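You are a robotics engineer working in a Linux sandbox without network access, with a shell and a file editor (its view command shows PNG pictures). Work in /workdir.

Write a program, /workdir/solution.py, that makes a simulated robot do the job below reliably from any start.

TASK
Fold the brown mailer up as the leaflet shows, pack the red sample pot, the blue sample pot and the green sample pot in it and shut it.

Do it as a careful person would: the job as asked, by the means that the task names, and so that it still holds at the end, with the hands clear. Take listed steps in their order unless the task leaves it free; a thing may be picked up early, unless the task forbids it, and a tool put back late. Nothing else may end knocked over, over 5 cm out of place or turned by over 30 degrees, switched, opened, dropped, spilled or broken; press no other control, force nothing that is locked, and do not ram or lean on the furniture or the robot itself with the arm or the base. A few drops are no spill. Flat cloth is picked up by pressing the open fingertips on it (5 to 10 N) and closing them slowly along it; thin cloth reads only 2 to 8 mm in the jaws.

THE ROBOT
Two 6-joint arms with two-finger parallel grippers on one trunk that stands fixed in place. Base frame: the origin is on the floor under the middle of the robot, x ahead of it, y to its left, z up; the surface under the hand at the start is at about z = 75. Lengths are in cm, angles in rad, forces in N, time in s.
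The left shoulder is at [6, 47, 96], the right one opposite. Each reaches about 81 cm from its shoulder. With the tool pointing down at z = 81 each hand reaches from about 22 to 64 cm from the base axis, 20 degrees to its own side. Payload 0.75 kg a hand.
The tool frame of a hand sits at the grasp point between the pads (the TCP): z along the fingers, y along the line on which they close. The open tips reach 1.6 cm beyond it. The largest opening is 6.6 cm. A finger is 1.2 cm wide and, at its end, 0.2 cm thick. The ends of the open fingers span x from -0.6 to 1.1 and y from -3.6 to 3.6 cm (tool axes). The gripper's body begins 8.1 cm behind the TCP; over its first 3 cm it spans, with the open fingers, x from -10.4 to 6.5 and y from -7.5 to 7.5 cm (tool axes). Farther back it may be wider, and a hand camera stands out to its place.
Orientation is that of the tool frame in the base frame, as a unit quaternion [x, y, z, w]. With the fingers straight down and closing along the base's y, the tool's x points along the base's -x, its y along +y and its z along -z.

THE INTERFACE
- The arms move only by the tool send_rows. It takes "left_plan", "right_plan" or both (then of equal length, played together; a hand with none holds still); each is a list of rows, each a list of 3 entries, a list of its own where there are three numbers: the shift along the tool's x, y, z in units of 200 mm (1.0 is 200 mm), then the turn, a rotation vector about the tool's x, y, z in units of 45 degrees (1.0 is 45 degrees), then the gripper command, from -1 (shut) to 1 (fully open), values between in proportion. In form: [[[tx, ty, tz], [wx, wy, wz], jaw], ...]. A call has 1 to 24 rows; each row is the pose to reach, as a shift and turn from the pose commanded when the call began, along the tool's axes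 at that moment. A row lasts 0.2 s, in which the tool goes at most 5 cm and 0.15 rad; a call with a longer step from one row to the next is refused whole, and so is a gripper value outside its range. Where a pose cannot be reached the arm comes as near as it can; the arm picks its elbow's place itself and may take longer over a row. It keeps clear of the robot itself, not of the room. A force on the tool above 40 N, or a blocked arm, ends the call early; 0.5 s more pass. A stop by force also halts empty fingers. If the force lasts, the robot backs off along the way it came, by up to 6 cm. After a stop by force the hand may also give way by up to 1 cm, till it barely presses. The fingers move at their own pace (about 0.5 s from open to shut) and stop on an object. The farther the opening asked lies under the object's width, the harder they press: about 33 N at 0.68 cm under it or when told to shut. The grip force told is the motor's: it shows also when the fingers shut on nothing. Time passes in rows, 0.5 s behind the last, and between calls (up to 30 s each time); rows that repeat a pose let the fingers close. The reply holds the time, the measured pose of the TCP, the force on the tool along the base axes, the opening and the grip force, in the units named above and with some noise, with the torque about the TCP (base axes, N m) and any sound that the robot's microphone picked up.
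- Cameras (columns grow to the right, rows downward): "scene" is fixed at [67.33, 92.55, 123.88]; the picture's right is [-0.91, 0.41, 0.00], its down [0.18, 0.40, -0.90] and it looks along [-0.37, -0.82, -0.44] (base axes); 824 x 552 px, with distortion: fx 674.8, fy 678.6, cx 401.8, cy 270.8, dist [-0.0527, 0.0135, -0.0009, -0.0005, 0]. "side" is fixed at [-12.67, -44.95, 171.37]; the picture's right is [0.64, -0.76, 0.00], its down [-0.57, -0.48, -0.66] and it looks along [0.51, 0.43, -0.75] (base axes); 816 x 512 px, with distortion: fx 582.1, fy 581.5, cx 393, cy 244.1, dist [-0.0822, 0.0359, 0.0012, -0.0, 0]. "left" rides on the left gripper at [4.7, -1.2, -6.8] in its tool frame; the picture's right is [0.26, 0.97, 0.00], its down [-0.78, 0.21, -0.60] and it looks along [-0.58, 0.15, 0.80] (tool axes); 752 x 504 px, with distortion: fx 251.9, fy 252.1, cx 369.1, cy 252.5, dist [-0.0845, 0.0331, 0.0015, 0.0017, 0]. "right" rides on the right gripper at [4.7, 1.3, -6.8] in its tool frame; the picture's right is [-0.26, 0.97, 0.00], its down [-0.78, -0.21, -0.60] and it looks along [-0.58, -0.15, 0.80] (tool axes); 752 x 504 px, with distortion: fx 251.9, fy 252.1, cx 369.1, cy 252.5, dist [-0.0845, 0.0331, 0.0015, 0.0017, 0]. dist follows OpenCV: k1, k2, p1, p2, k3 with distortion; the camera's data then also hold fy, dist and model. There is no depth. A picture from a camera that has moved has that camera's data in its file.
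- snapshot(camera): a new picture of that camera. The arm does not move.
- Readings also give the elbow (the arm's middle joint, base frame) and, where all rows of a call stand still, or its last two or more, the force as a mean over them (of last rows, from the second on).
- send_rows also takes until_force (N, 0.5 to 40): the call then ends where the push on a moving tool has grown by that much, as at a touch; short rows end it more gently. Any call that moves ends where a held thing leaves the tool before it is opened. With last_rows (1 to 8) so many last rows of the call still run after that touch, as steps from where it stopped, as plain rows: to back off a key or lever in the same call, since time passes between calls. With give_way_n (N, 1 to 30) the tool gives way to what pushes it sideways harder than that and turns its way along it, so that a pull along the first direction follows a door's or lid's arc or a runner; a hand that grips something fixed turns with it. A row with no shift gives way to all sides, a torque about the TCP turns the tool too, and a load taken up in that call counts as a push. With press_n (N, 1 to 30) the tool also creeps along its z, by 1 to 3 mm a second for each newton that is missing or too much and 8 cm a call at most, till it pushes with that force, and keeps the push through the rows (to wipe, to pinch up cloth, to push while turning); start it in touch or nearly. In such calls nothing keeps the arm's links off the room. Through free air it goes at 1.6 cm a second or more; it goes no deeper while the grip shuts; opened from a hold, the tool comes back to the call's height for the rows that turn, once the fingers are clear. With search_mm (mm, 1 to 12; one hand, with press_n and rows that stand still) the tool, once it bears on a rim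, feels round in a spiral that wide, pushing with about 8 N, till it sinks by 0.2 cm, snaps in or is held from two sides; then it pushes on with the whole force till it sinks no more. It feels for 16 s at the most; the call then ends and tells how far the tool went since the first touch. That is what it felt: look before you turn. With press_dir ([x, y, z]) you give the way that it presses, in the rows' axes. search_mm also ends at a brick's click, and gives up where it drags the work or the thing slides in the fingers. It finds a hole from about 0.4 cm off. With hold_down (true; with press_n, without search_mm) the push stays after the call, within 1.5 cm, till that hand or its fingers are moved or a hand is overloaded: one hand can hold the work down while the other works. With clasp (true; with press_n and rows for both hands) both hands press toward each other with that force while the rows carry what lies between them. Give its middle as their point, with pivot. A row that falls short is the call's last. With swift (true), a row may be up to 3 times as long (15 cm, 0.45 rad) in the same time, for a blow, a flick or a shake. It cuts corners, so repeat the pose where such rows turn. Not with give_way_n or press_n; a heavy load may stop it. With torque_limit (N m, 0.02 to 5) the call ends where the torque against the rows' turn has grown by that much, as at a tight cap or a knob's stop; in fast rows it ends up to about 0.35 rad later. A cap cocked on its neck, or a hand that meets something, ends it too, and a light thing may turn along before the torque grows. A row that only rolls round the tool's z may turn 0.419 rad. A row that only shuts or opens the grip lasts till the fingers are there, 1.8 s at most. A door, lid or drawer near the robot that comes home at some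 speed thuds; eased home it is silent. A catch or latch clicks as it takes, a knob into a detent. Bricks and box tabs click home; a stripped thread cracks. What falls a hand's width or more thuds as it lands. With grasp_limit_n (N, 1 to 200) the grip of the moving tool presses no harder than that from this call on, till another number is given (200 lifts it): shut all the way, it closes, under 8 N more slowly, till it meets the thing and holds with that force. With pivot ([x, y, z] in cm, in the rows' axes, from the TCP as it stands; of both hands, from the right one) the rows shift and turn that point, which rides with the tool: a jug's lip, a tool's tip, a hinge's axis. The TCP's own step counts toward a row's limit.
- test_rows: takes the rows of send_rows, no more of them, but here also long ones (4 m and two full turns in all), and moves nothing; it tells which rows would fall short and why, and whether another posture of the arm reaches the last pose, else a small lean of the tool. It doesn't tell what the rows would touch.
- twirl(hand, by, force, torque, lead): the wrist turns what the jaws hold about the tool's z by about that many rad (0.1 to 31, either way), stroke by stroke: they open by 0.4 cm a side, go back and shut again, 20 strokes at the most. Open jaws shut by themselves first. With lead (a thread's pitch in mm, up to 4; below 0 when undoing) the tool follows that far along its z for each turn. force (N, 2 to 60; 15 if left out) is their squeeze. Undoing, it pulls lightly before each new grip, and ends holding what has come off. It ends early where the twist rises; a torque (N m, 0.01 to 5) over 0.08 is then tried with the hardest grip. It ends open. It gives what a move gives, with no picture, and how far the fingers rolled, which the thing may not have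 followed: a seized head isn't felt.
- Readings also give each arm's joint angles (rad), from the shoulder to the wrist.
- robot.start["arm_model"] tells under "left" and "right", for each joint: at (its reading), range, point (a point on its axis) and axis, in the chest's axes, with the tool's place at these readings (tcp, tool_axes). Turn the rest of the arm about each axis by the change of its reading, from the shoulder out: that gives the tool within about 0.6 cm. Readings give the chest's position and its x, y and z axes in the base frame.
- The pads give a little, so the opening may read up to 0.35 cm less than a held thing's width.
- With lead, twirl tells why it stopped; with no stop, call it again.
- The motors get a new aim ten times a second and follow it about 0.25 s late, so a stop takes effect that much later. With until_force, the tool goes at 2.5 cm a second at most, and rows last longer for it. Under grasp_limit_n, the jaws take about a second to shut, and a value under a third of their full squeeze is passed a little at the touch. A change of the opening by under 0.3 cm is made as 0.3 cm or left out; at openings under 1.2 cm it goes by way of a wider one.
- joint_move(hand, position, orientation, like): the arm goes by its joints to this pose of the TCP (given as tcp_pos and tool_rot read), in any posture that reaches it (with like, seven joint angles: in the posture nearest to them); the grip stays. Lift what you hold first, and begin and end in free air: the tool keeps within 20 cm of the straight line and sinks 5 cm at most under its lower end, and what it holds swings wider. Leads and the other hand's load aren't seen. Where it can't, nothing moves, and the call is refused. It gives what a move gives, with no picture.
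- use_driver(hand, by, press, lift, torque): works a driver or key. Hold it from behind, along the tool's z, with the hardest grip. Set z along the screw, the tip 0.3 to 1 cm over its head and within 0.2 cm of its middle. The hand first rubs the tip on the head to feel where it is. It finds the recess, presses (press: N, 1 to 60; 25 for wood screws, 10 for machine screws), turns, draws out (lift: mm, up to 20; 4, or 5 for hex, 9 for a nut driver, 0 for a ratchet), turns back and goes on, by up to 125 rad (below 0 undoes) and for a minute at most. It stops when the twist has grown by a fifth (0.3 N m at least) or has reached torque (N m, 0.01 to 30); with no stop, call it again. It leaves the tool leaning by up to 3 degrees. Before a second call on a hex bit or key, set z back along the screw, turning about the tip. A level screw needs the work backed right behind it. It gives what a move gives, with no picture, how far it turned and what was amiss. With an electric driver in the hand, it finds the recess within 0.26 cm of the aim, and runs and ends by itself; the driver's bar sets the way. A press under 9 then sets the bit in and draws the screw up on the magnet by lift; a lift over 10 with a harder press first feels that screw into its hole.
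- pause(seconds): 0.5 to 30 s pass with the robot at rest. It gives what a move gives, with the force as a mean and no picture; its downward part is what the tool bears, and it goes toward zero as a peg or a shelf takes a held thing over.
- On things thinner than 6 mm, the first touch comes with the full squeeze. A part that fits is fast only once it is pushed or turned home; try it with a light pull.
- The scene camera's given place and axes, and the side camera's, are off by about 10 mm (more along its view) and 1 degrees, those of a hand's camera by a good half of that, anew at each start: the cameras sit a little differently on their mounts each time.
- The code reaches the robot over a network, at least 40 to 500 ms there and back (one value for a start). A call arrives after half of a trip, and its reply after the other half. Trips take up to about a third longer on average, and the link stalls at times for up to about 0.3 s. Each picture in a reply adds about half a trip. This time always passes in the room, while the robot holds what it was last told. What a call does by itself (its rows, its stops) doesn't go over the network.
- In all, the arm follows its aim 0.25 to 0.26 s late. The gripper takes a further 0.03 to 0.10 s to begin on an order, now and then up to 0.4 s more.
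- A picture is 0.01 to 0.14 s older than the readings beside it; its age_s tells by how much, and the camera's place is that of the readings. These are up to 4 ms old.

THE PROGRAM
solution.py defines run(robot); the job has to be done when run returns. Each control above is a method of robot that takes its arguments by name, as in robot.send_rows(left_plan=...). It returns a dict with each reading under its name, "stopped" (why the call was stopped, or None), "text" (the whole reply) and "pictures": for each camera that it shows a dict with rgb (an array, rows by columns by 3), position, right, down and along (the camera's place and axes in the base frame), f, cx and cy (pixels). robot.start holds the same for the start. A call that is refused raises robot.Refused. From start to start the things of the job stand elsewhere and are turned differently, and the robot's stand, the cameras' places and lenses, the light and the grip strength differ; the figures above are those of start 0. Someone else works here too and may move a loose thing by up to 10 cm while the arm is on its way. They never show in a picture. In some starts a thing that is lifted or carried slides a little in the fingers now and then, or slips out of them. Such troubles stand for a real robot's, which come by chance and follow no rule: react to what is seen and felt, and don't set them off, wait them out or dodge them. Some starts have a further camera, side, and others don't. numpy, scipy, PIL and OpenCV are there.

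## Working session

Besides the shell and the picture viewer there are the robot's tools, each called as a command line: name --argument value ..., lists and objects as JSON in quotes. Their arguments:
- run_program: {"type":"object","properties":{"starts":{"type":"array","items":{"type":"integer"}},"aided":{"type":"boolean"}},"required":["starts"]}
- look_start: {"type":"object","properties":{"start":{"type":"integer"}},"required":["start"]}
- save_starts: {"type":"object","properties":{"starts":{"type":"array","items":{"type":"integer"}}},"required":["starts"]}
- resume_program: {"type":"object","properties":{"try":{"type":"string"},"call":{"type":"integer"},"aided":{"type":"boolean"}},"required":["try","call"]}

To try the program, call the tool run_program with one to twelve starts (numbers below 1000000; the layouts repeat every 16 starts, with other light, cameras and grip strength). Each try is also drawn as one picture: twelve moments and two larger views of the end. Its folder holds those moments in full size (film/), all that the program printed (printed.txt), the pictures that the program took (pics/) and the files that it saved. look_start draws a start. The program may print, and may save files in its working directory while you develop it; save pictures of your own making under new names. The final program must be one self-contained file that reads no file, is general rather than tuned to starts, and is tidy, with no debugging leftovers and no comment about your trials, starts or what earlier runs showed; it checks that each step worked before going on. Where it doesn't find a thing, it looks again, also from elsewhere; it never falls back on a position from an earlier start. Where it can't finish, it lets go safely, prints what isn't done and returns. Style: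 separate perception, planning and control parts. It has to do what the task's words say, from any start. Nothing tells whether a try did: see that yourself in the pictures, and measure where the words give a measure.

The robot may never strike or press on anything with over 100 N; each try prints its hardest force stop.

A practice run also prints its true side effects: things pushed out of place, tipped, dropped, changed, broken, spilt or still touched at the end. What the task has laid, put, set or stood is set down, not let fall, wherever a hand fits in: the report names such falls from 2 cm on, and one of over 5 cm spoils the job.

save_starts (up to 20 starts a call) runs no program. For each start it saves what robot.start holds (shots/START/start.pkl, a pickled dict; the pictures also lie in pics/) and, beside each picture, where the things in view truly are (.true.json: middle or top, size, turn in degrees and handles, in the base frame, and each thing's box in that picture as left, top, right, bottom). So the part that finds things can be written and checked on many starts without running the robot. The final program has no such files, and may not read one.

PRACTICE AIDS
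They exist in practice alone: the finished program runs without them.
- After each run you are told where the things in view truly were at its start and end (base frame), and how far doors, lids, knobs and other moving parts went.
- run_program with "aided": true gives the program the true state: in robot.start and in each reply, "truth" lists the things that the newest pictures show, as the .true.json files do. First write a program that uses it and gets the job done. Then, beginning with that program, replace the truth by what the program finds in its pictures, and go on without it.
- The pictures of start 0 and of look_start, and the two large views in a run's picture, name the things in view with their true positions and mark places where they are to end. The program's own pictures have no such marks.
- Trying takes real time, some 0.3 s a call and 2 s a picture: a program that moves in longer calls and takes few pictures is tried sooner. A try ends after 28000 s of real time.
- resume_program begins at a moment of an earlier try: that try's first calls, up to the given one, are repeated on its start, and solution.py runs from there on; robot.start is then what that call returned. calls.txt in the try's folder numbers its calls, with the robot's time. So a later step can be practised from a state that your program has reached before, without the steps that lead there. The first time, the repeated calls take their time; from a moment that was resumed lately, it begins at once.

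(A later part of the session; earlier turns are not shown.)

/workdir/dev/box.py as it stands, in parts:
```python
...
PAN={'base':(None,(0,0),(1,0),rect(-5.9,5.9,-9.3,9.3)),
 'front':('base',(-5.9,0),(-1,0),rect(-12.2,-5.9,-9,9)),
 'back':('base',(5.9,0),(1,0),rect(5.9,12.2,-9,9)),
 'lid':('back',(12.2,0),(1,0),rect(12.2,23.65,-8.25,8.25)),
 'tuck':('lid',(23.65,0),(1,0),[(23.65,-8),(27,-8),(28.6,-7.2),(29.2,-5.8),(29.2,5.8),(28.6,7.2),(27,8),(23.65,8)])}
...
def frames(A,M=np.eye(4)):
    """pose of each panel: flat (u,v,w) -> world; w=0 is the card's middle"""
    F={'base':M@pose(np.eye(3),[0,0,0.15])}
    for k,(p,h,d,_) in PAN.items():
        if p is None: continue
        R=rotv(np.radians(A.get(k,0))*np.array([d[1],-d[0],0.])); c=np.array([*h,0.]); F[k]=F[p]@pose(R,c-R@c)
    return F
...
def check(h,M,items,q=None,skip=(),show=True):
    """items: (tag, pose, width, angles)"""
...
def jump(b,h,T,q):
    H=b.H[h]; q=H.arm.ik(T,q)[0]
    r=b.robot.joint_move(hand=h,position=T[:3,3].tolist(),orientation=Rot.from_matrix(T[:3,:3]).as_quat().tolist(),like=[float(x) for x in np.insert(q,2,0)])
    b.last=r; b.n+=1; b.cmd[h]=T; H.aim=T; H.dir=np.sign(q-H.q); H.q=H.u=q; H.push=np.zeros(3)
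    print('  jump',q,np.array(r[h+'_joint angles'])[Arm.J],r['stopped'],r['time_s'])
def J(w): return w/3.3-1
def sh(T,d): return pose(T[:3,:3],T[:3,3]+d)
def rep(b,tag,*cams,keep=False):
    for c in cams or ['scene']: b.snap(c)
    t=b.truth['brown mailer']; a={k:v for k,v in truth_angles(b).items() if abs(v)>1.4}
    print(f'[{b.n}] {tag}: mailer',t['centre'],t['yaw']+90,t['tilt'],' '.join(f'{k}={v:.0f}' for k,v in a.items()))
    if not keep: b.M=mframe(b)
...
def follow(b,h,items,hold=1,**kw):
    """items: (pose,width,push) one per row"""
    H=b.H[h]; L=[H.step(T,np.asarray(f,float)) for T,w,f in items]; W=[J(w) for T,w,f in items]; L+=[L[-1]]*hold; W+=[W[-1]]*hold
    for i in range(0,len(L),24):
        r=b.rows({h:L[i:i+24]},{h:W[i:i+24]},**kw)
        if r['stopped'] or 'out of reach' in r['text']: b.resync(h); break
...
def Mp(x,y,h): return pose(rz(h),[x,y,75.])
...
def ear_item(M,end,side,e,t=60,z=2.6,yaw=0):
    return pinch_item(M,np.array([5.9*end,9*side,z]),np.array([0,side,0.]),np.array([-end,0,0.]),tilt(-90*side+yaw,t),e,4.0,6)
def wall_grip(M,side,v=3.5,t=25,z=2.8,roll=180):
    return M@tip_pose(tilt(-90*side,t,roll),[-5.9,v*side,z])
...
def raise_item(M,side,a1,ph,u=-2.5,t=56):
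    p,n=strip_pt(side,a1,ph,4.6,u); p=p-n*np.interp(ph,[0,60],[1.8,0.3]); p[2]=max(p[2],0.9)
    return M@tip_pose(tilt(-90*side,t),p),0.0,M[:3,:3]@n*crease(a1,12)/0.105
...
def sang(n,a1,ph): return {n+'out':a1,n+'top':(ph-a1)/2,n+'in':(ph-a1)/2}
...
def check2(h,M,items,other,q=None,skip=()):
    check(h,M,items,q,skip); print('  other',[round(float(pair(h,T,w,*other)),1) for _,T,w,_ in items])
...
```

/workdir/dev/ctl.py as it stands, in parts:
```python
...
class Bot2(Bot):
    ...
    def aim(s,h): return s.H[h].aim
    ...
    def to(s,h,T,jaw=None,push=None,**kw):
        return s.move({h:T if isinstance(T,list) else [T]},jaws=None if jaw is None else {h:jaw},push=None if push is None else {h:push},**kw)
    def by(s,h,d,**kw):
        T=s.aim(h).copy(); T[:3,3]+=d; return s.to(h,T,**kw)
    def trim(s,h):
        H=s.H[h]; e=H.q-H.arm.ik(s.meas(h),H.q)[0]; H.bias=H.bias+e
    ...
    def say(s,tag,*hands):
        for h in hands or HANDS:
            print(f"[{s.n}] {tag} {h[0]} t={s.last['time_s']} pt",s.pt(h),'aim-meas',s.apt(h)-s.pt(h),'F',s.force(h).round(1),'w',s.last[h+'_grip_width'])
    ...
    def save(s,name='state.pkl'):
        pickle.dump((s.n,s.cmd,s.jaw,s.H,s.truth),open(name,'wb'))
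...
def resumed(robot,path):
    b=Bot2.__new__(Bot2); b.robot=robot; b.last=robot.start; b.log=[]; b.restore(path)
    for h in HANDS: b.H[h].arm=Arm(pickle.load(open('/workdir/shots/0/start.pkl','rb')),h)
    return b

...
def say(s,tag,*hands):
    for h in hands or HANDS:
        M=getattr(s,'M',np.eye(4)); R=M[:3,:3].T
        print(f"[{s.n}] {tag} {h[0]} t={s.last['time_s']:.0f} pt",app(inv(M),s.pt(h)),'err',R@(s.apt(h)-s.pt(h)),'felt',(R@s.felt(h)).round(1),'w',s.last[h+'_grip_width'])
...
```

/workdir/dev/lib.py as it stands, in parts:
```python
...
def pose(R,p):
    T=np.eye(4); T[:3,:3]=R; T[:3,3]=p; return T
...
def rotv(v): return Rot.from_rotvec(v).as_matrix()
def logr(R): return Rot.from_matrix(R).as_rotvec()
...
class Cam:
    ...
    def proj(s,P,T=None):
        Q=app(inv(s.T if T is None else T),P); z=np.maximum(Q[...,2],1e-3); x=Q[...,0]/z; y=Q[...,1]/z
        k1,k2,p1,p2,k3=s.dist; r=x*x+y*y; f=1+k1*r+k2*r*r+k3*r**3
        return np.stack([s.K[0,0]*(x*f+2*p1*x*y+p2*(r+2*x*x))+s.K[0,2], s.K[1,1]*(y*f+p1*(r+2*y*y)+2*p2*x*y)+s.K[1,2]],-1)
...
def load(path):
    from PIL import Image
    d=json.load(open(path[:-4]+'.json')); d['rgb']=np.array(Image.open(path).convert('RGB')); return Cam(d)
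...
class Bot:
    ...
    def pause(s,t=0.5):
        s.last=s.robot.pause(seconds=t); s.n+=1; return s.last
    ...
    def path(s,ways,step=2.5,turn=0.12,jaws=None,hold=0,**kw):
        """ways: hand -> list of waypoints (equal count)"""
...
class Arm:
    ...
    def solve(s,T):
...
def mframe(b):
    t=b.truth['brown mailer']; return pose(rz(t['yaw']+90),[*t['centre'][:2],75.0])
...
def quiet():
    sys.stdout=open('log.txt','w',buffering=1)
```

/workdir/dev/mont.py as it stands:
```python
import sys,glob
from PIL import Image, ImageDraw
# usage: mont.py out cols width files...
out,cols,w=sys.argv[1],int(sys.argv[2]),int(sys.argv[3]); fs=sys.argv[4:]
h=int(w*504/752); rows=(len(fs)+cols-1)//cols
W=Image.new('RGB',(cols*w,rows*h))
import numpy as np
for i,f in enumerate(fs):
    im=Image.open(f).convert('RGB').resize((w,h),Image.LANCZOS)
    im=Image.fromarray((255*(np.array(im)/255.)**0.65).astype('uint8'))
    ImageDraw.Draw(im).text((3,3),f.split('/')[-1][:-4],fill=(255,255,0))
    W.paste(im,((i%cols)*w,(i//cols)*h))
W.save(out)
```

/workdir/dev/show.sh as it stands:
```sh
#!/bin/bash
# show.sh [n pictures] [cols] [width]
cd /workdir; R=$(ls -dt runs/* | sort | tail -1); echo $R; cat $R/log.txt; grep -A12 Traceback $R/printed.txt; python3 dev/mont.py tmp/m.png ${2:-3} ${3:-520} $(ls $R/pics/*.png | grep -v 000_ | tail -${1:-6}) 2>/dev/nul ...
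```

```bash
cd /workdir && cat >> dev/box.py <<'E'
def rolled(M,a):
    """box tipped about its left edge, right side up"""
    R=rx(-a); c=np.array([0,9.3,0.]); return M@pose(R,c-R@c)
E
cat > tmp/t1.py <<'E'
import sys; sys.path.insert(0,'/workdir/dev')
from box import *
A={'back':85,'front':88,'Lbear':82,'Lfear':82}
M=rolled(Mp(39,18,0),15); O=('left',wall_grip(M,1),0.3)
check('left',M,[(0,O[1],0.3,A)],skip=('front',))
for end,n in ((1,'Rbear'),(-1,'Rfear')):
  for t in (50,60):
    print(n,t); check2('right',M,[(e,*ear_item(M,end,-1,e,t=t)[:2],{**A,n:e}) for e in (-35,45,90,140)],O,skip=(n,))
A.update(Rbear=85,Rfear=85)
print('raise'); check2('right',M,[((a,p),*raise_item(M,-1,a,p,t=70)[:2],{**A,**sang('R',a,p)}) for a,p in ((0,0),(20,30),(45,65),(70,100),(90,130))],O)
E
python3 tmp/t1.py
```

```text
0 q [0.38 0.33 2.33 1.34 0.66 0.76] dq 1.34 table 6.8 plat 8.0 {'Lfear': 0.9}
Rbear 50
-35 q [ 0.78  1.12  0.56  0.49  1.06 -0.94] dq 1.94 table 11.1 plat 19.2 {}
45 q [ 0.84  0.95  0.88  0.51  0.9  -0.98] dq 0.32 table 11.0 plat 20.0 {}
90 q [ 0.88  1.05  0.71  0.47  0.94 -0.89] dq 0.17 table 10.3 plat 19.0 {'back': 0.5, 'Rwing': 0.7}
140 unreachableTraceback (most recent call last):
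  File "/workdir/tmp/t1.py", line 8, in <module>
    print(n,t); check2('right',M,[(e,*ear_item(M,end,-1,e,t=t)[:2],{**A,n:e}) for e in (-35,45,90,140)],O,skip=(n,))
                ~~~~~~^^^^^^^^^^^^^^^^^^^^^^^^^^^^^^^^^^^^^^^^^^^^^^^^^^^^^^^^^^^^^^^^^^^^^^^^^^^^^^^^^^^^^^^^^^^^^^
  File "/workdir/dev/box.py", line 125, in check2
    check(h,M,items,q,skip); print('  other',[round(float(pair(h,T,w,*other)),1) for _,T,w,_ in items])
                                                          ~~~~^^^^^^^^^^^^^^
  File "/workdir/dev/box.py", line 116, in pair
    A=spheres(Hand(_ST,h),T,w); B=spheres(Hand(_ST,h2),T2,w2)
  File "/workdir/dev/ctl.py", line 104, in spheres
    B=balls(w); q=H.arm.ik(T,H.q)[0]; _,P,_=H.arm.fk(q,True)
                  ~~~~~~~~^^^^^^^
  File "/workdir/dev/lib.py", line 147, in ik
    if not c: raise Unreachable(str(T[:3,3]))
              ^^^^^^^^^^^^^^^^^^^^^^^^^^^^^^^
lib.Unreachable: [43.66 12.34 82.77]
```

```bash
cd /workdir && cat > tmp/t1.py <<'E'
import sys; sys.path.insert(0,'/workdir/dev')
from box import *
A={'back':85,'front':88,'Lbear':82,'Lfear':82}
M=rolled(Mp(37,17.5,5),14); O=('left',wall_grip(M,1),0.3)
check('left',M,[(0,O[1],0.3,A)],skip=('front',))
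for end,n in ((1,'Rbear'),(-1,'Rfear')):
  for t in (62,):
    print(n,t); check2('right',M,[(e,*ear_item(M,end,-1,e,t=t)[:2],{**A,n:e}) for e in (-35,45,90,140)],O,skip=(n,))
A.update(Rbear=85,Rfear=85)
print('raise'); check2('right',M,[((a,p),*raise_item(M,-1,a,p,t=70)[:2],{**A,**sang('R',a,p)}) for a,p in ((0,0),(20,30),(45,65),(70,100),(90,130))],O)
E
python3 tmp/t1.py
```

```text
0 q [0.48 0.28 2.43 1.54 0.56 0.72] dq 1.54 table 6.8 plat 5.3 {'Lfear': 0.9}
Rbear 62
-35 q [ 0.73  1.03  0.86  0.87  0.89 -1.37] dq 2.36 table 8.8 plat 21.7 {}
45 q [ 0.79  0.9   1.11  0.96  0.77 -1.47] dq 0.25 table 8.7 plat 19.0 {'Rin': 0.7}
90 q [ 0.83  0.97  1.01  0.92  0.76 -1.39] dq 0.10 table 8.0 plat 17.9 {'back': 0.5, 'Rin': 0.7}
140 q [ 0.87  1.08  0.8   0.84  0.79 -1.26] dq 0.21 table 7.2 plat 17.7 {'back': -0.3, 'lid': 0.4, 'Rwing': -0.4, 'Rout': 1.0, 'Rtop': 0.8, 'Rin': 0.7}
  other [20.5, 17.2, 14.0, 12.2]
Rfear 62
-35 q [ 0.99  0.6   1.71 -1.79 -0.49  1.33] dq 2.23 table 8.8 plat 6.3 {}
45 q [ 0.93  0.68  1.56 -1.92 -0.56  1.44] dq 0.15 table 8.7 plat 9.5 {'Rin': 0.7}
90 q [ 0.95  0.76  1.43 -2.   -0.56  1.55] dq 0.14 table 8.0 plat 9.6 {'front': 0.6, 'Rin': 0.7}
140 q [ 0.99  0.84  1.3  -2.08 -0.55  1.66] dq 0.13 table 7.2 plat 8.8 {'front': -0.1, 'Rout': 1.0, 'Rtop': 0.8, 'Rin': 0.7}
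  other [15.5, 14.9, 12.1, 9.0]
raise
(0, 0) q [ 0.7   0.59  1.83 -1.59 -0.75  0.93] dq 2.49 table 7.7 plat 12.3 {'Rin': -0.0}
(20, 30) q [ 0.72  0.54  1.79 -1.67 -0.74  1.05] dq 0.12 table 10.5 plat 13.4 {'Rin': 0.2}
(45, 65) q [ 0.81  0.54  1.62 -1.83 -0.7   1.34] dq 0.28 table 14.7 plat 15.5 {'Rin': 0.2}
(70, 100) q [ 0.9   0.64  1.4  -1.95 -0.66  1.55] dq 0.22 table 15.6 plat 15.8 {'Rin': 0.3}
(90, 130) q [ 0.96  0.77  1.21 -2.03 -0.64  1.68] dq 0.20 table 14.0 plat 14.4 {'Rin': 0.3}
  other [24.3, 23.6, 18.5, 12.8, 8.4]
```

```bash
cd /workdir && cat > solution.py <<'E'
import sys; sys.path.insert(0,'/workdir/dev')
from box import *
def ear(b,h,M,end,side,t,e0=-35,top=138,like=None,cams=()):
    b.H[h].point=np.array([0,0,TIP]); T,w,f=ear_item(M,end,side,e0,t); out=M[:3,:3]@np.array([0,side*4,3.])
    if like is None: b.to(h,sh(T,out),jaw=J(w))
    else: jump(b,h,sh(T,out),like); b.to(h,sh(T,out*0.9),jaw=J(w))
    b.trim(h); b.to(h,T); b.say('pre',h)
    for a0,a1 in ((e0,45),(45,100),(100,top)):
        follow(b,h,[ear_item(M,end,side,e,t) for e in np.linspace(a0,a1,12)[1:]],hold=2); b.say(f'ear {a1}')
    b.pause(8); rep(b,'held',h,*cams,keep=True)
    T,w,f=ear_item(M,end,side,top,t); T2=ear_item(M,end,side,95,t,)[0]
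    follow(b,h,[ear_item(M,end,side,e,t,)[:2]+(np.zeros(3),) for e in np.linspace(top,100,5)[1:]])
    b.to(h,sh(b.aim(h),M[:3,:3]@np.array([0,side*6,3.])))
def run(robot):
    quiet(); b=resumed(robot,'/workdir/runs/026_start3/state.pkl'); b.M=mframe(b); h='left'; M=b.M
    ear(b,h,M,-1,1,58,e0=-25,like=np.array([-0.17,0.68,2.04,1.06,1.22,-2.71]),cams=('scene',))
    b.by(h,Z*8); rep(b,'free',h,'scene'); M=b.M
    T=wall_grip(M,1); jump(b,h,sh(T,Z*9),np.array([0.3,0.3,2.2,1.0,0.7,0.7])); b.to(h,sh(T,Z*6),jaw=J(3.5)); b.trim(h); b.to(h,T,step=1); b.say('in',h)
    rep(b,'in',h,keep=True); b.to(h,T,jaw=-1,hold=4); b.say('shut',h)
    b.to('right',b.aim('right'),push=[0,0,0]); b.by('right',[-2,-8,10]); rep(b,'free','right','scene')
    b.pause(); b.save()
E
```

```text
(no output)
```

resume_program --try "026_start3" --call 113 --aided true

```text
start 3: the program ran to its end; ended at 319 s after 24 calls; force stops 0; side effects: mailer front is still touched; picture: runs/027_start3/film.png
truly, at the start (base frame, cm): brown mailer middle [41.7, 22.1, 75.1], turned -90.0 degrees; red sample pot middle [27.2, -13.0, 77.2], turned -84.0 degrees; brown mailer inside top [42.1, 22.1, 75.3], turned -90.0 degrees; blue sample pot middle [34.6, -12.2, 77.2], turned -84.0 degrees; green sample pot middle [42.1, -11.4, 77.2], turned -84.0 degrees; sample board middle [34.6, -12.2, 75.2], turned -84.0 degrees; brown mailer front wall middle [32.7, 22.1, 75.1], turned to 0.0 degrees (shut 90.0, open 0.0); brown mailer left front ear middle [32.7, 33.7, 75.1], turned to -0.0 degrees (shut 90.0, open 0.0); brown mailer right inner wall middle [41.7, 2.7, 75.1], turned to 0.0 degrees (shut 90.0, open 0.0); brown mailer right front ear middle [32.8, 10.4, 75.1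], turned to -0.0 degrees (shut 90.0, open 0.0); brown mailer left outer wall middle [41.6, 34.6, 75.1], turned to -0.0 degrees (shut 90.0, open 0.0); brown mailer right outer wall middle [41.7, 9.6, 75.1], turned to -0.0 degrees (shut 90.0, open 0.0); brown mailer right wall top middle [41.7, 6.1, 75.1], turned to 0.0 degrees (shut 90.0, open 0.0); brown mailer back wall middle [50.7, 22.1, 75.1], turned to -0.0 degrees (shut 90.0, open 0.0); brown mailer left wall top middle [41.6, 38.1, 75.1], turned to 0.0 degrees (shut 90.0, open 0.0); old toothbrush middle [48.0, -31.0, 75.8], turned -86.0 degrees
truly, at the end (base frame, cm): brown mailer middle [45.5, 20.8, 75.2], turned -96.0 degrees; red sample pot middle [27.2, -13.0, 77.2], turned -84.0 degrees; brown mailer inside top [45.9, 20.8, 75.3], turned -96.0 degrees; blue sample pot middle [34.6, -12.2, 77.2], turned -84.0 degrees; green sample pot middle [42.1, -11.4, 77.2], turned -84.0 degrees; brown mailer front wall middle [39.8, 21.4, 78.3], turned to 92.6 degrees (shut 90.0, open 0.0); brown mailer left front ear middle [41.2, 32.9, 78.2], turned to 5.4 degrees (shut 90.0, open 0.0); brown mailer left back ear middle [50.1, 29.8, 78.4], turned to 81.8 degrees (shut 90.0, open 0.0); brown mailer left outer wall middle [46.8, 33.3, 75.2], turned to 0.0 degrees (shut 90.0, open 0.0); brown mailer back wall middle [51.8, 20.2, 78.3], turned to 83.6 degrees (shut 90.0, open 0.0); brown mailer right inner wall middle [43.6, 1.5, 75.2], turned to 1.0 degrees (shut 90.0, open 0.0); brown mailer left wall top middle [47.1, 36.8, 75.2], turned to 1.1 degrees (shut 90.0, open 0.0); brown mailer right wall top middle [44.0, 4.9, 75.2], turned to -1.0 degrees (shut 90.0, open 0.0); brown mailer lid middle [52.8, 20.1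, 87.1], turned to -0.8 degrees (shut 90.0, open 0.0); sample board middle [34.6, -12.2, 75.2], turned -84.0 degrees; brown mailer right front ear middle [37.9, 10.1, 78.2], turned to -17.7 degrees (shut 90.0, open 0.0)
truly, parts that move: brown mailer front wall turns from 90 (shut) to 0 (open) degrees: 0 at the start, 0 to 149.9 on the way, 92.6 at the end; brown mailer left front ear turns from 90 (shut) to 0 (open) degrees: -0 at the start, -31.1 to 93.4 on the way, 5.4 at the end; brown mailer right inner wall turns from 90 (shut) to 0 (open) degrees: 0 at the start, 0 to 4.2 on the way, 1 at the end; brown mailer right front ear turns from 90 (shut) to 0 (open) degrees: -0 at the start, -34.7 to 1.4 on the way, -17.7 at the end; brown mailer left outer wall turns from 90 (shut) to 0 (open) degrees: -0 at the start, -0.7 to 2.6 on the way, 0 at the end; brown mailer right outer wall turns from 90 (shut) to 0 (open) degrees: -0 at the start, -5.9 to 4.1 on the way, 0.1 at the end; brown mailer right wall top turns from 90 (shut) to 0 (open) degrees: 0 at the start, -1.3 to 2.9 on the way, -1 at the end; brown mailer back wall turns from 90 (shut) to 0 (open) degrees: -0 at the start, -0 to 84.7 on the way, 83.6 at the end
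```

```bash
cd /workdir && dev/show.sh 7 4 420
```

```text
runs/027_start3
  jump [-0.26  0.58  2.02  0.94  1.29 -2.63] [-0.26  0.58  2.03  0.93  1.28 -2.63] None 275.9
[116] pre l t=278 pt [-8.53 12.7   2.72] err [-0.11 -0.08 -0.12] felt [ 0.5 -0.1 -0.4] w 1.39
[117] ear 45 l t=282 pt [-4.77 11.48  2.71] err [-0.39  0.34 -0.11] felt [ 0.1 -0.   0.1] w 3.48
[117] ear 45 r t=282 pt [  1.02 -17.06  -0.19] err [-0.57  1.44  0.11] felt [ 1.   2.9 -9.4] w 6.6
[118] ear 100 l t=285 pt [-4.54  7.33  2.74] err [ 0.14  0.97 -0.14] felt [ 0.6 -0.5 -0.7] w 5.04
[118] ear 100 r t=285 pt [  1.03 -17.07  -0.19] err [-0.58  1.44  0.11] felt [ 1.   2.9 -9.4] w 6.6
[119] ear 138 l t=289 pt [-4.92  5.12  2.57] err [0.31 0.91 0.03] felt [ 0.1 -0.2 -0.3] w 3.12
[119] ear 138 r t=289 pt [  1.03 -17.07  -0.2 ] err [-0.58  1.45  0.12] felt [ 1.1  2.9 -9.5] w 6.6
[122] held: mailer [44.7, 20.6, 75.2] -10.0 0 front=112 back=85 Lbear=82 Lfear=5 Rbear=-11 Rfear=-18
[127] free: mailer [44.8, 20.6, 75.2] -10.0 0 front=112 back=85 Lbear=82 Lfear=6 Rbear=-11 Rfear=-18
  jump [0.35 0.24 1.94 0.54 0.95 1.43] [0.35 0.28 1.94 0.55 0.95 1.42] None 307.8
[130] in l t=311 pt [-5.86  3.47  2.74] err [-0.04  0.03  0.06] felt [ 0.3 -0.1 -0.6] w 3.55
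[131] in: mailer [44.8, 20.6, 75.2] -10.0 0 front=90 back=84 Lbear=82 Lfear=6 Rbear=-11 Rfear=-18
[132] shut l t=313 pt [-6.16  3.42  2.7 ] err [0.26 0.08 0.1 ] felt [ 1.4 -0.2 -0.9] w 0.29
[136] free: mailer [45.5, 20.8, 75.2] -6.0 0 front=93 back=84 Lbear=82 Lfear=5 Rbear=-11 Rfear=-18
```

View /workdir/tmp/m.png

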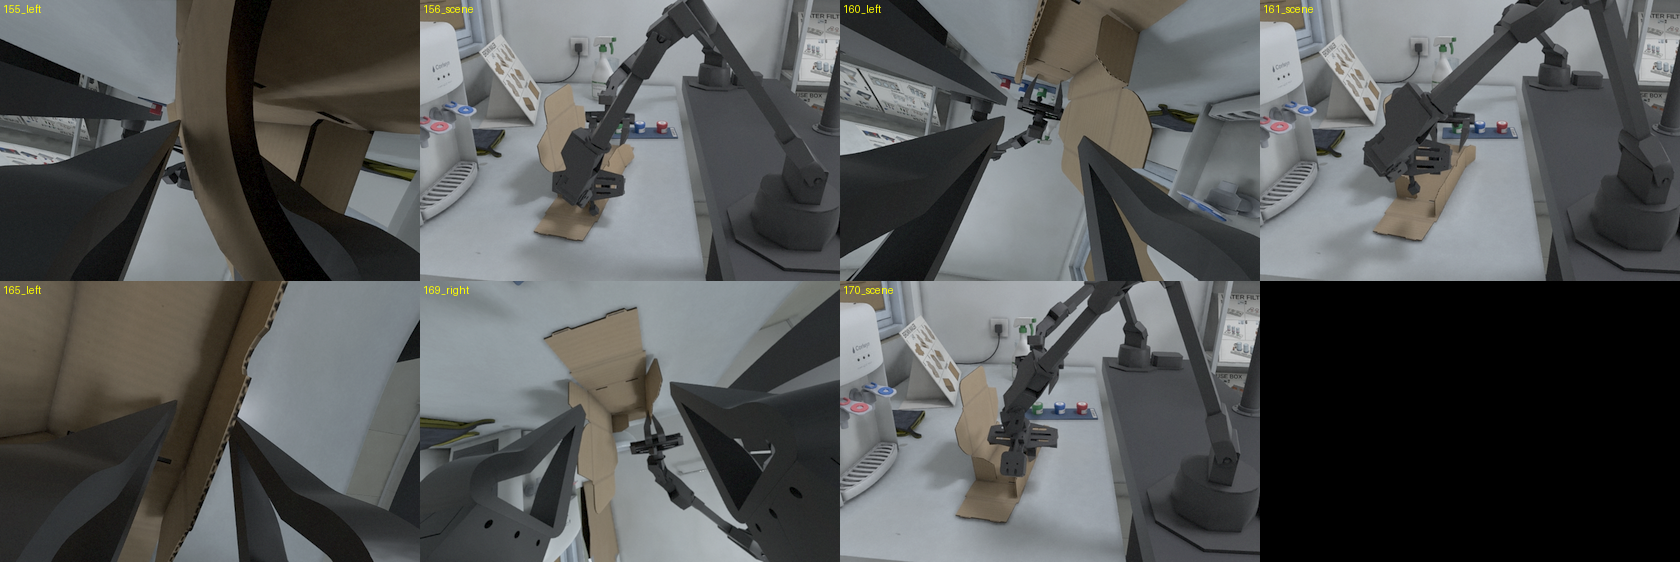

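```bash
cd /workdir && cat > dev/ov.py <<'E'
import sys; sys.path.insert(0,'/workdir/dev')
from box import *
from PIL import Image
def overlay(c,M,A,col=(255,0,0),im=None):
    im=np.ascontiguousarray(c.rgb if im is None else im); F=frames(A,M)
    for k in F:
        P=np.array(PAN[k][3],float); Q=np.vstack([np.linspace(a,b,15) for a,b in zip(P,np.roll(P,-1,0))]); W=app(F[k],np.c_[Q,np.zeros(len(Q))])
        L=app(inv(c.T),W); ok=(L[:,2]>0.5)&(np.hypot(L[:,0],L[:,1])<2.2*L[:,2]); p=c.proj(W)
        for i in range(len(p)-1):
            if ok[i] and ok[i+1]: cv2.line(im,tuple((p[i]*16).astype(int)),tuple((p[i+1]*16).astype(int)),col,1,cv2.LINE_AA,4)
    return im
E
python3 - <<'E'
import sys; sys.path.insert(0,'/workdir/dev')
from ov import *
R='/workdir/runs/027_start3/pics/'
a=overlay(load(R+'155_left.png'),Mp(44.7,20.6,-10),dict(front=112,back=85,Lbear=82,Lfear=5,Rbear=-11,Rfear=-18))
b=overlay(load(R+'160_left.png'),Mp(44.7,20.6,-10),dict(front=90,back=85,Lbear=82,Lfear=5,Rbear=-11,Rfear=-18))
Image.fromarray(np.hstack([a,b])).save('/workdir/tmp/m.png')
E
```

```text
(no output)
```

View /workdir/tmp/m.png

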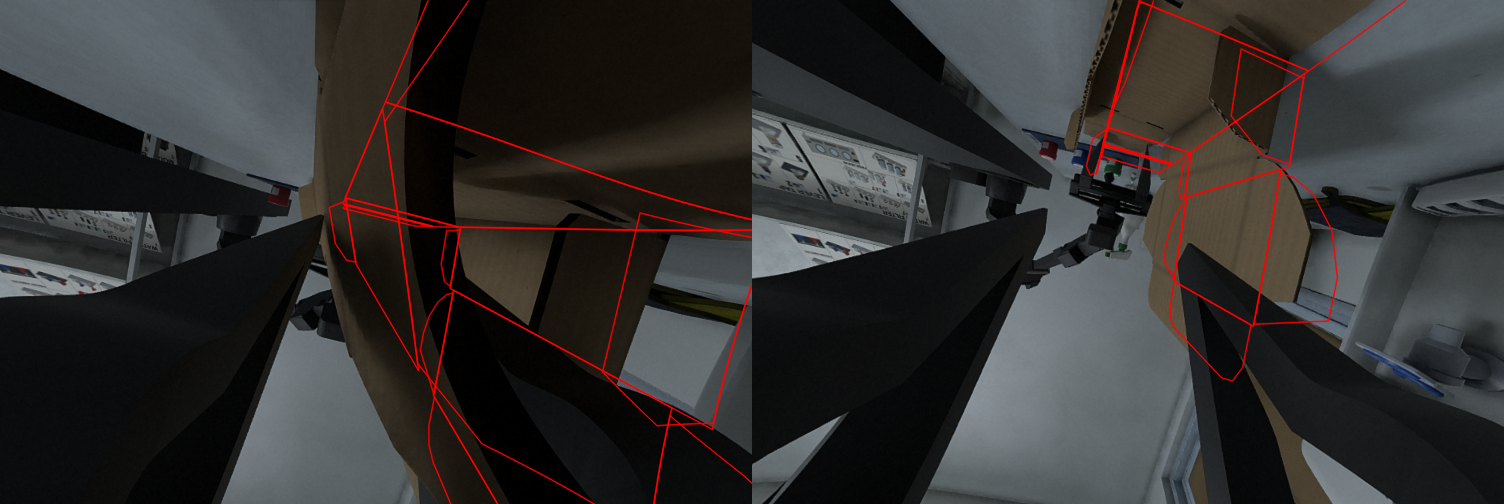

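```bash
cd /workdir
cat tmp/rect2.py; ls shots/3 shots/3/pics; cat shots/3/pics/*left.json; python3 dev/mont.py tmp/m.png 4 470 shots/{1,3,6,8,9,11,12,15}/pics/*left.png
```

```text
import sys; sys.path.insert(0,'dev')
from lib import *
S=22.0; U0,U1,V0,V1=-15,32,-25,25
us=np.arange(U1,U0,-1/S); vs=np.arange(V1,V0,-1/S)
G=np.stack([*np.meshgrid(us,vs,indexing='ij'),np.full((len(us),len(vs)),0.3)],-1)
M=pose(rz(0),[41.7,22.1,75])
tiles=[]
for f in sys.argv[1:]:
    c=load(f); p=c.proj(app(M,G)).astype('float32')
    im=cv2.remap(c.rgb,p[...,0],p[...,1],cv2.INTER_CUBIC); tiles.append(cv2.resize(im,None,fx=0.33,fy=0.33,interpolation=cv2.INTER_AREA))
    cv2.putText(tiles[-1],f[-12:-4],(5,15),0,0.5,(255,0,0),1)
while len(tiles)%4: tiles.append(tiles[0]*0)
cv2.imwrite('tmp/m.png',np.vstack([np.hstack(tiles[i:i+4]) for i in range(0,len(tiles),4)])[...,::-1])
shots/3:
pics
start.pkl

shots/3/pics:
000_left.json
000_left.png
000_left.true.json
000_right.json
000_right.png
000_right.true.json
000_scene.json
000_scene.png
000_scene.true.json
000_side.json
000_side.png
000_side.true.json
{"position": [30.26, 21.65, 110.87], "right": [-0.2542, 0.9671, 0.0105], "down": [0.7819, 0.1991, 0.5907], "along": [0.5691, 0.1584, -0.8068], "f": 251.9, "cx": 369.1, "cy": 252.5, "fy": 252.1, "dist": [-0.0845, 0.0331, 0.0015, 0.0017, 0], "model": "radial", "age_s": 0.033}
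```

View /workdir/tmp/m.png

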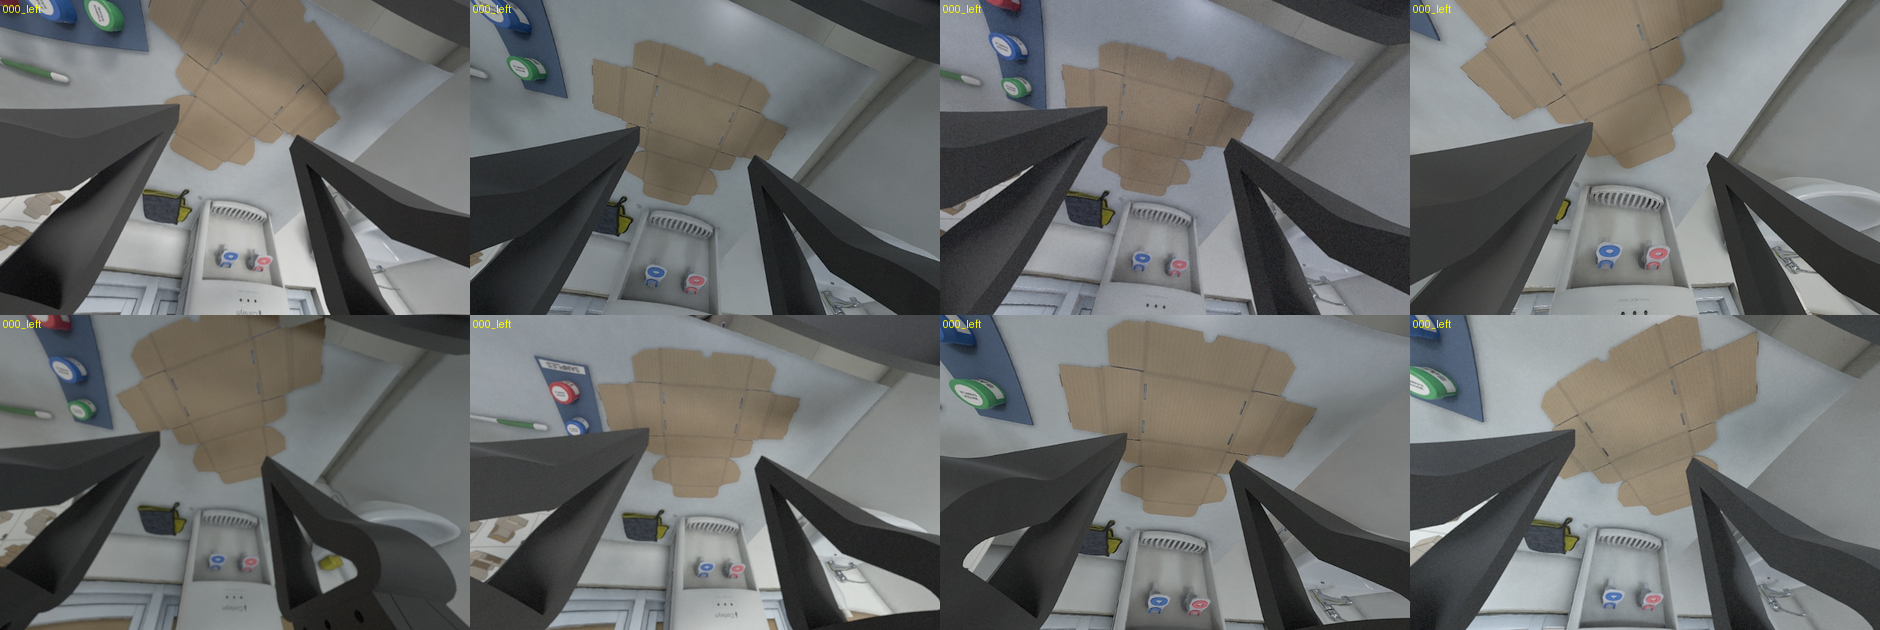

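```bash
cd /workdir && cat > dev/vis.py <<'E'
from box import *
class View:
    """an undistorted picture with its brown-ness"""
    def __init__(s,c):
        s.T=c.T.copy(); s.K=c.K; s.rgb=cv2.undistort(np.ascontiguousarray(c.rgb),c.K,c.dist); s.h,s.w=s.rgb.shape[:2]
        s.valid=cv2.erode(cv2.undistort(np.full((s.h,s.w),255,np.uint8),c.K,c.dist),np.ones((3,3),np.uint8),borderValue=0)>250
        f=cv2.GaussianBlur(s.rgb.astype(np.float32),(0,0),0.8); L=f.mean(2); ch=f/(L[...,None]+1)
        m=(L>np.percentile(L,40))&(L<245)&(np.abs(ch[...,0]-ch[...,2])<0.25)&s.valid
        f=f/np.median(ch[m],0); s.f=f; R,G,B=f.transpose(2,0,1); s.L=f.mean(2); s.white=np.median(s.L[m])
        s.amber=R-B; s.sat=(R-B)/(R+B+12); hue=(R-G)/np.maximum(R-B,1)
        s.card=(s.sat>0.085)&(hue>0.2)&(hue<0.8)&s.valid
    def proj(s,P,T=None):
        Q=app(inv(s.T if T is None else T),P); return Q[...,:2]/np.maximum(Q[...,2:],1e-3)*[s.K[0,0],s.K[1,1]]+s.K[:2,2]
    def plane(s,px,z,T=None):
        T=s.T if T is None else T; px=np.asarray(px,float); d=np.concatenate([(px-s.K[:2,2])/[s.K[0,0],s.K[1,1]],np.ones(px.shape[:-1]+(1,))],-1)@T[:3,:3].T
        return T[:3,3]+d*((z-T[2,3])/d[...,2:])
def sample(im,p): return cv2.remap(im.astype(np.float32),p[...,0].astype(np.float32),p[...,1].astype(np.float32),cv2.INTER_LINEAR,borderMode=cv2.BORDER_REPLICATE)
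def rim(poly,step=0.5):
    P=np.array(poly,float); out=[]
    for a,b in zip(P,np.roll(P,-1,0)):
        L=np.linalg.norm(b-a); n=max(1,int(round(L/step)))
        out+=[[*(a+(b-a)*(i+0.5)/n),z,*((b-a)/L),0] for i in range(n) for z in(-0.15,0.15)]
    return np.array(out)
RIM={}
def clip(Q,near=0.8):
    out=[]
    for a,b in zip(Q,np.roll(Q,-1,0)):
        if a[2]>near: out.append(a)
        if (a[2]>near)!=(b[2]>near): out.append(a+(b-a)*(near-a[2])/(b[2]-a[2]))
    return np.array(out)
def cover(v,F,T):
    m=np.zeros((v.h,v.w),np.uint8); Ti=inv(T)
    for k in F:
        P=np.array(PAN[k][3],float)
        for z in (-0.15,0,0.15):
            Q=clip(app(Ti@F[k],np.c_[P,np.full(len(P),z)]))
            if len(Q)>2: cv2.fillPoly(m,[np.round(v.proj(Q,np.eye(4))*8).astype(np.int32)],1,8,3)
    return cv2.morphologyEx(m,cv2.MORPH_CLOSE,np.ones((3,3),np.uint8))
def outline(v,F,T):
    """points of the model's silhouette: panel, world point, pixel, outward normal"""
    m=cover(v,F,T); names=[]; W=[]; D=[]
    for k in F:
        if k not in RIM: RIM[k]=rim(PAN[k][3])
        W.append(app(F[k],RIM[k][:,:3])); D.append(RIM[k][:,3:]@F[k][:3,:3].T); names+=[k]*len(RIM[k])
    W=np.vstack(W); D=np.vstack(D); p=v.proj(W,T); t=v.proj(W+0.05*D,T)-p; size=np.linalg.norm(t,axis=1); n=t[:,::-1]*[1,-1]/(size[:,None]+1e-9)
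    a=sample(m,(p+2.5*n)[None])[0]; b=sample(m,(p-2.5*n)[None])[0]; n[a>b]*=-1
    twin=p.reshape(-1,2,2)[:,::-1].reshape(-1,2); depth=app(inv(T),W)[:,2]
    ok=(np.abs(a-b)>0.9)&(((p-twin)*n).sum(1)>=0)&(depth>2)&(p>3).all(1)&(p<[v.w-4,v.h-4]).all(1)&(size*depth/v.K[0,0]>0.012)
    return np.array(names)[ok],W[ok],p[ok],n[ok],m
def edges(v,p,n,reach,m):
    """offset along n to the nearest brown-to-grey step"""
    k=np.arange(-reach-3,reach+4.); G=p[:,None]+k[:,None]*n[:,None]
    A=sample(v.amber,G); C=sample(v.card,G); S=sample(v.sat,G); L=sample(v.L,G); V=sample(v.valid,G)
    i=np.arange(3,len(k)-3); step=(A[:,i-1]-A[:,i+1])/(np.maximum(A[:,i-3],4))
    good=(C[:,i-3]>0.5)&(S[:,i+3]<0.5*S[:,i-3])&(V[:,i+3]>0.99)&(L[:,i+3]>0.33*v.white)&(step>0.2)
    j=np.argmax(np.where(good,np.minimum(step,0.6)-0.25*np.abs(k[i])/reach,-9),1); r=np.arange(len(p)); ok=good[r,j]
    w=A[r[:,None],j[:,None]+np.arange(7)]; d=np.maximum(w[:,:-1]-w[:,1:],0)**2
    return k[j]+0.5+(d*np.arange(6)).sum(1)/(d.sum(1)+1e-9),ok
def pixel_rate(v,T,W,n):
    """d(pixel along n)/d(world point)"""
    Q=app(inv(T),W); a=n*[v.K[0,0],v.K[1,1]]/Q[:,2:]
    return np.c_[a,-(a*Q[:,:2]).sum(1)/Q[:,2]]@T[:3,:3].T
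def fit_cam(v,M,A,T=None,sig=(1.5,6),reaches=(30,30,20,12,8,5,3,3)):
    T0=v.T; T=T0 if T is None else T; F=frames(A,M)
    for reach in reaches:
        _,W,p,n,m=outline(v,F,T); e,ok=edges(v,p,n,reach,m); W,n,e=W[ok],n[ok],e[ok]
        g=pixel_rate(v,T,W,n); Jm=-np.c_[g,np.cross(W-T[:3,3],g)]; x=np.zeros(6)
        x0=np.r_[T[:3,3]-T0[:3,3],logr(T[:3,:3]@T0[:3,:3].T)]; P=np.diag(1/np.repeat([sig[0],np.radians(sig[1])],3)**2)
        for it in range(6):
            r=e-Jm@x; sc=max(0.6,reach/(3+2*it)); w=1/(1+(r/sc)**2)/sc**2/6
            H=Jm.T@(w[:,None]*Jm)+P; x=np.linalg.solve(H,Jm.T@(w*e)-P@x0)
        T=pose(rotv(x[3:])@T[:3,:3],T[:3,3]+x[:3])
    return T,dict(n=len(e),tot=len(ok),inl=int((np.abs(r)<1.2).sum()),med=float(np.median(np.abs(r))),H=H)
def draw(v,M,A,T):
    im=v.rgb.copy(); _,W,p,n,m=outline(v,frames(A,M),T); e,ok=edges(v,p,n,3,m)
    for q,o in zip(p,ok): cv2.circle(im,tuple((q*8).astype(int)),8,(0,255,0) if o else (255,0,0),-1,cv2.LINE_AA,3)
    return im
def true_M(path):
    t=[t for t in json.load(open(path)) if t['name']=='brown mailer'][0]; return Mp(*t['centre'][:2],t['yaw']+90)
def montage(ims,cols,width,path='/workdir/tmp/m.png'):
    ims=[cv2.resize(i,(width,int(width*ims[0].shape[0]/ims[0].shape[1])),interpolation=cv2.INTER_AREA) for i in ims]
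    while len(ims)%cols: ims.append(ims[0]*0)
    cv2.imwrite(path,np.vstack([np.hstack(ims[i:i+cols]) for i in range(0,len(ims),cols)])[...,::-1])
E
head -c 600 shots/3/pics/000_left.true.json; echo
cat > tmp/t3.py <<'E'
import sys; sys.path.insert(0,'/workdir/dev')
from vis import *
import time
ims=[]; out={}
for s in range(16):
  for cam in ('left','scene'):
    f=f'/workdir/shots/{s}/pics/000_{cam}.png'; v=View(load(f)); M=true_M(f'/workdir/shots/{s}/pics/000_scene.true.json'); t=time.time()
    T,i=fit_cam(v,M,{},sig=(1.5,6) if cam=='left' else (1.5,1.5)); D=inv(v.T)@T; out[s,cam]=T
    print(s,cam,D[:3,3],np.degrees(logr(D[:3,:3])),i['inl'],i['tot'],'%.2f %.2fs'%(i['med'],time.time()-t))
    if cam=='left': ims.append(draw(v,M,{},T))
montage(ims,4,470); pickle.dump(out,open('/workdir/tmp/fits.pkl','wb'))
E
python3 tmp/t3.py
```

```text
{"time_s": 0.0, "things": [{"name": "brown mailer", "centre": [41.7, 22.1, 75.1], "size": [18.6, 11.8, 0.3], "yaw": -90.0, "tilt": 0, "foot_top_z": [75.0, 75.3], "box": [283, 122, 431, 241]}, {"name": "red sample pot", "centre": [27.2, -13.0, 77.2], "size": [3.8, 3.8, 3.4], "yaw": -84.0, "tilt": 0, "foot_top_z": [75.5, 78.9]}, {"name": "brown mailer inside", "top": [42.1, 22.1, 75.3], "size": [14.2, 9.1], "yaw": -90.0}, {"name": "blue sample pot", "centre": [34.6, -12.2, 77.2], "size": [3.8, 3.8, 3.4], "yaw": -84.0, "tilt": 0, "foot_top_z": [75.5, 78.9], "box": [-10, -27, 100, 53]}, {"name": "Traceback (most recent call last):
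  File "/workdir/tmp/t3.py", line 7, in <module>
    f=f'/workdir/shots/{s}/pics/000_{cam}.png'; v=View(load(f)); M=true_M(f'/workdir/shots/{s}/pics/000_scene.true.json'); t=time.time()
                                                                   ~~~~~~^^^^^^^^^^^^^^^^^^^^^^^^^^^^^^^^^^^^^^^^^^^^^^^^
  File "/workdir/dev/vis.py", line 79, in true_M
    t=[t for t in json.load(open(path)) if t['name']=='brown mailer'][0]; return Mp(*t['centre'][:2],t['yaw']+90)
                                           ~^^^^^^^^
TypeError: string indices must be integers, not 'str'
```

View /workdir/tmp/m.png

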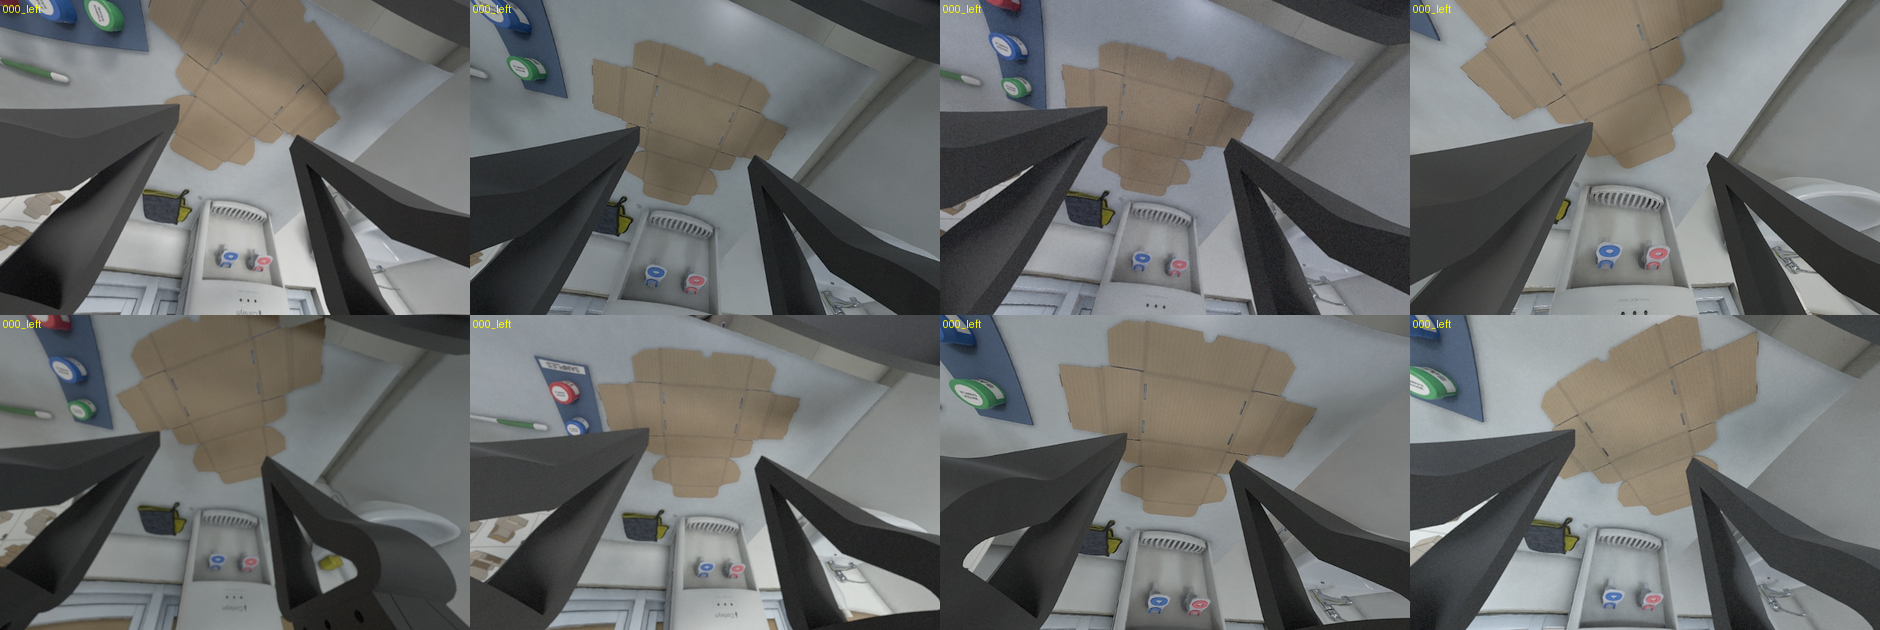

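```bash
cd /workdir && sed -i "s/for t in json.load(open(path)) if/for t in json.load(open(path))['things'] if/" dev/vis.py && python3 tmp/t3.py
```

```text
0 left [-0.53 -0.5   0.48] [-0.24  2.21  1.09] 127 220 0.61 0.05s
0 scene [-0.17 -0.63 -0.04] [0.3  0.2  0.43] 196 338 0.58 0.03s
1 left [-0.74  0.29  0.78] [-1.68  2.68 -4.72] 185 266 0.53 0.03s
1 scene [ 0.57 -0.69 -0.28] [-0.86 -0.52  0.05] 248 330 0.49 0.03s
2 left [-1.24 -0.19 -1.08] [-2.28  1.37 -2.08] 175 245 0.54 0.03s
2 scene [ 0.9  -0.54 -0.78] [-0.62  1.13 -0.02] 279 333 0.43 0.04s
3 left [ 0.45 -1.07  0.1 ] [ 3.12 -0.2  -4.92] 245 337 0.53 0.04s
3 scene [-0.05  0.52  0.27] [ 0.43  0.42 -0.41] 267 335 0.44 0.03s
4 left [ 1.36  0.8  -0.93] [ 1.74 -2.04 -2.11] 149 238 0.54 0.03s
4 scene [-0.06 -0.18 -0.98] [ 0.02  0.75 -1.  ] 177 333 0.46 0.04s
5 left [-0.37  0.63 -0.49] [ 2.4  -0.41  0.49] 155 248 0.64 0.03s
5 scene [ 0.28 -0.19 -1.61] [-0.98 -1.21 -0.14] 220 333 0.50 0.03s
6 left [-0.08 -0.57  0.97] [ 0.41 -0.16 -2.57] 250 337 0.56 0.03s
6 scene [ 0.34 -1.01  0.42] [ 0.36 -0.4  -0.59] 267 336 0.50 0.04s
7 left [0.3  0.61 0.14] [ 2.7  -1.81 -2.96] 224 336 0.51 0.03s
7 scene [-0.55 -0.34  0.23] [-1.24  0.73 -0.61] 258 342 0.49 0.03s
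8 left [-0.3  -0.85  1.53] [-0.69  3.32  1.92] 126 244 0.86 0.03s
8 scene [-1.43 -0.52 -0.19] [-1.   -0.66  0.17] 261 341 0.56 0.03s
9 left [ 1.1  -0.4  -0.15] [-3.85 -0.64  2.54] 211 274 0.53 0.03s
9 scene [-0.35  1.14 -0.4 ] [-1.05  1.42 -0.63] 207 329 0.60 0.03s
10 left [ 0.1  -0.57 -0.24] [ 1.48 -0.25  3.  ] 111 190 0.74 0.03s
10 scene [ 0.08 -0.44 -1.15] [-0.49 -0.98  0.07] 182 342 0.57 0.04s
11 left [-0.37 -0.67  0.57] [-4.6   1.12  1.43] 252 336 0.57 0.03s
11 scene [0.3  0.21 0.16] [-0.56  0.56 -0.52] 269 335 0.45 0.03s
12 left [-0.62 -0.85 -0.02] [-2.17 -0.39 -1.34] 200 322 0.70 0.04s
12 scene [ 0.22  0.29 -1.94] [-0.44  0.38 -0.12] 287 339 0.56 0.03s
13 left [1.92 0.64 1.57] [ 1.6  -2.37  4.52] 192 271 0.75 0.03s
13 scene [-0.67  1.72  0.01] [-0.05  0.48  0.57] 191 331 0.47 0.04s
14 left [-1.57 -0.37 -0.45] [-1.07  1.24  0.78] 157 273 0.75 0.03s
14 scene [-0.13 -1.03 -1.45] [-0.87 -0.8  -0.32] 240 339 0.53 0.04s
15 left [-0.49 -0.01  1.12] [-1.45  4.08 -2.24] 182 320 0.58 0.03s
15 scene [-1.13 -0.27 -0.09] [ 0.12  0.03 -0.4 ] 277 332 0.42 0.04s
```

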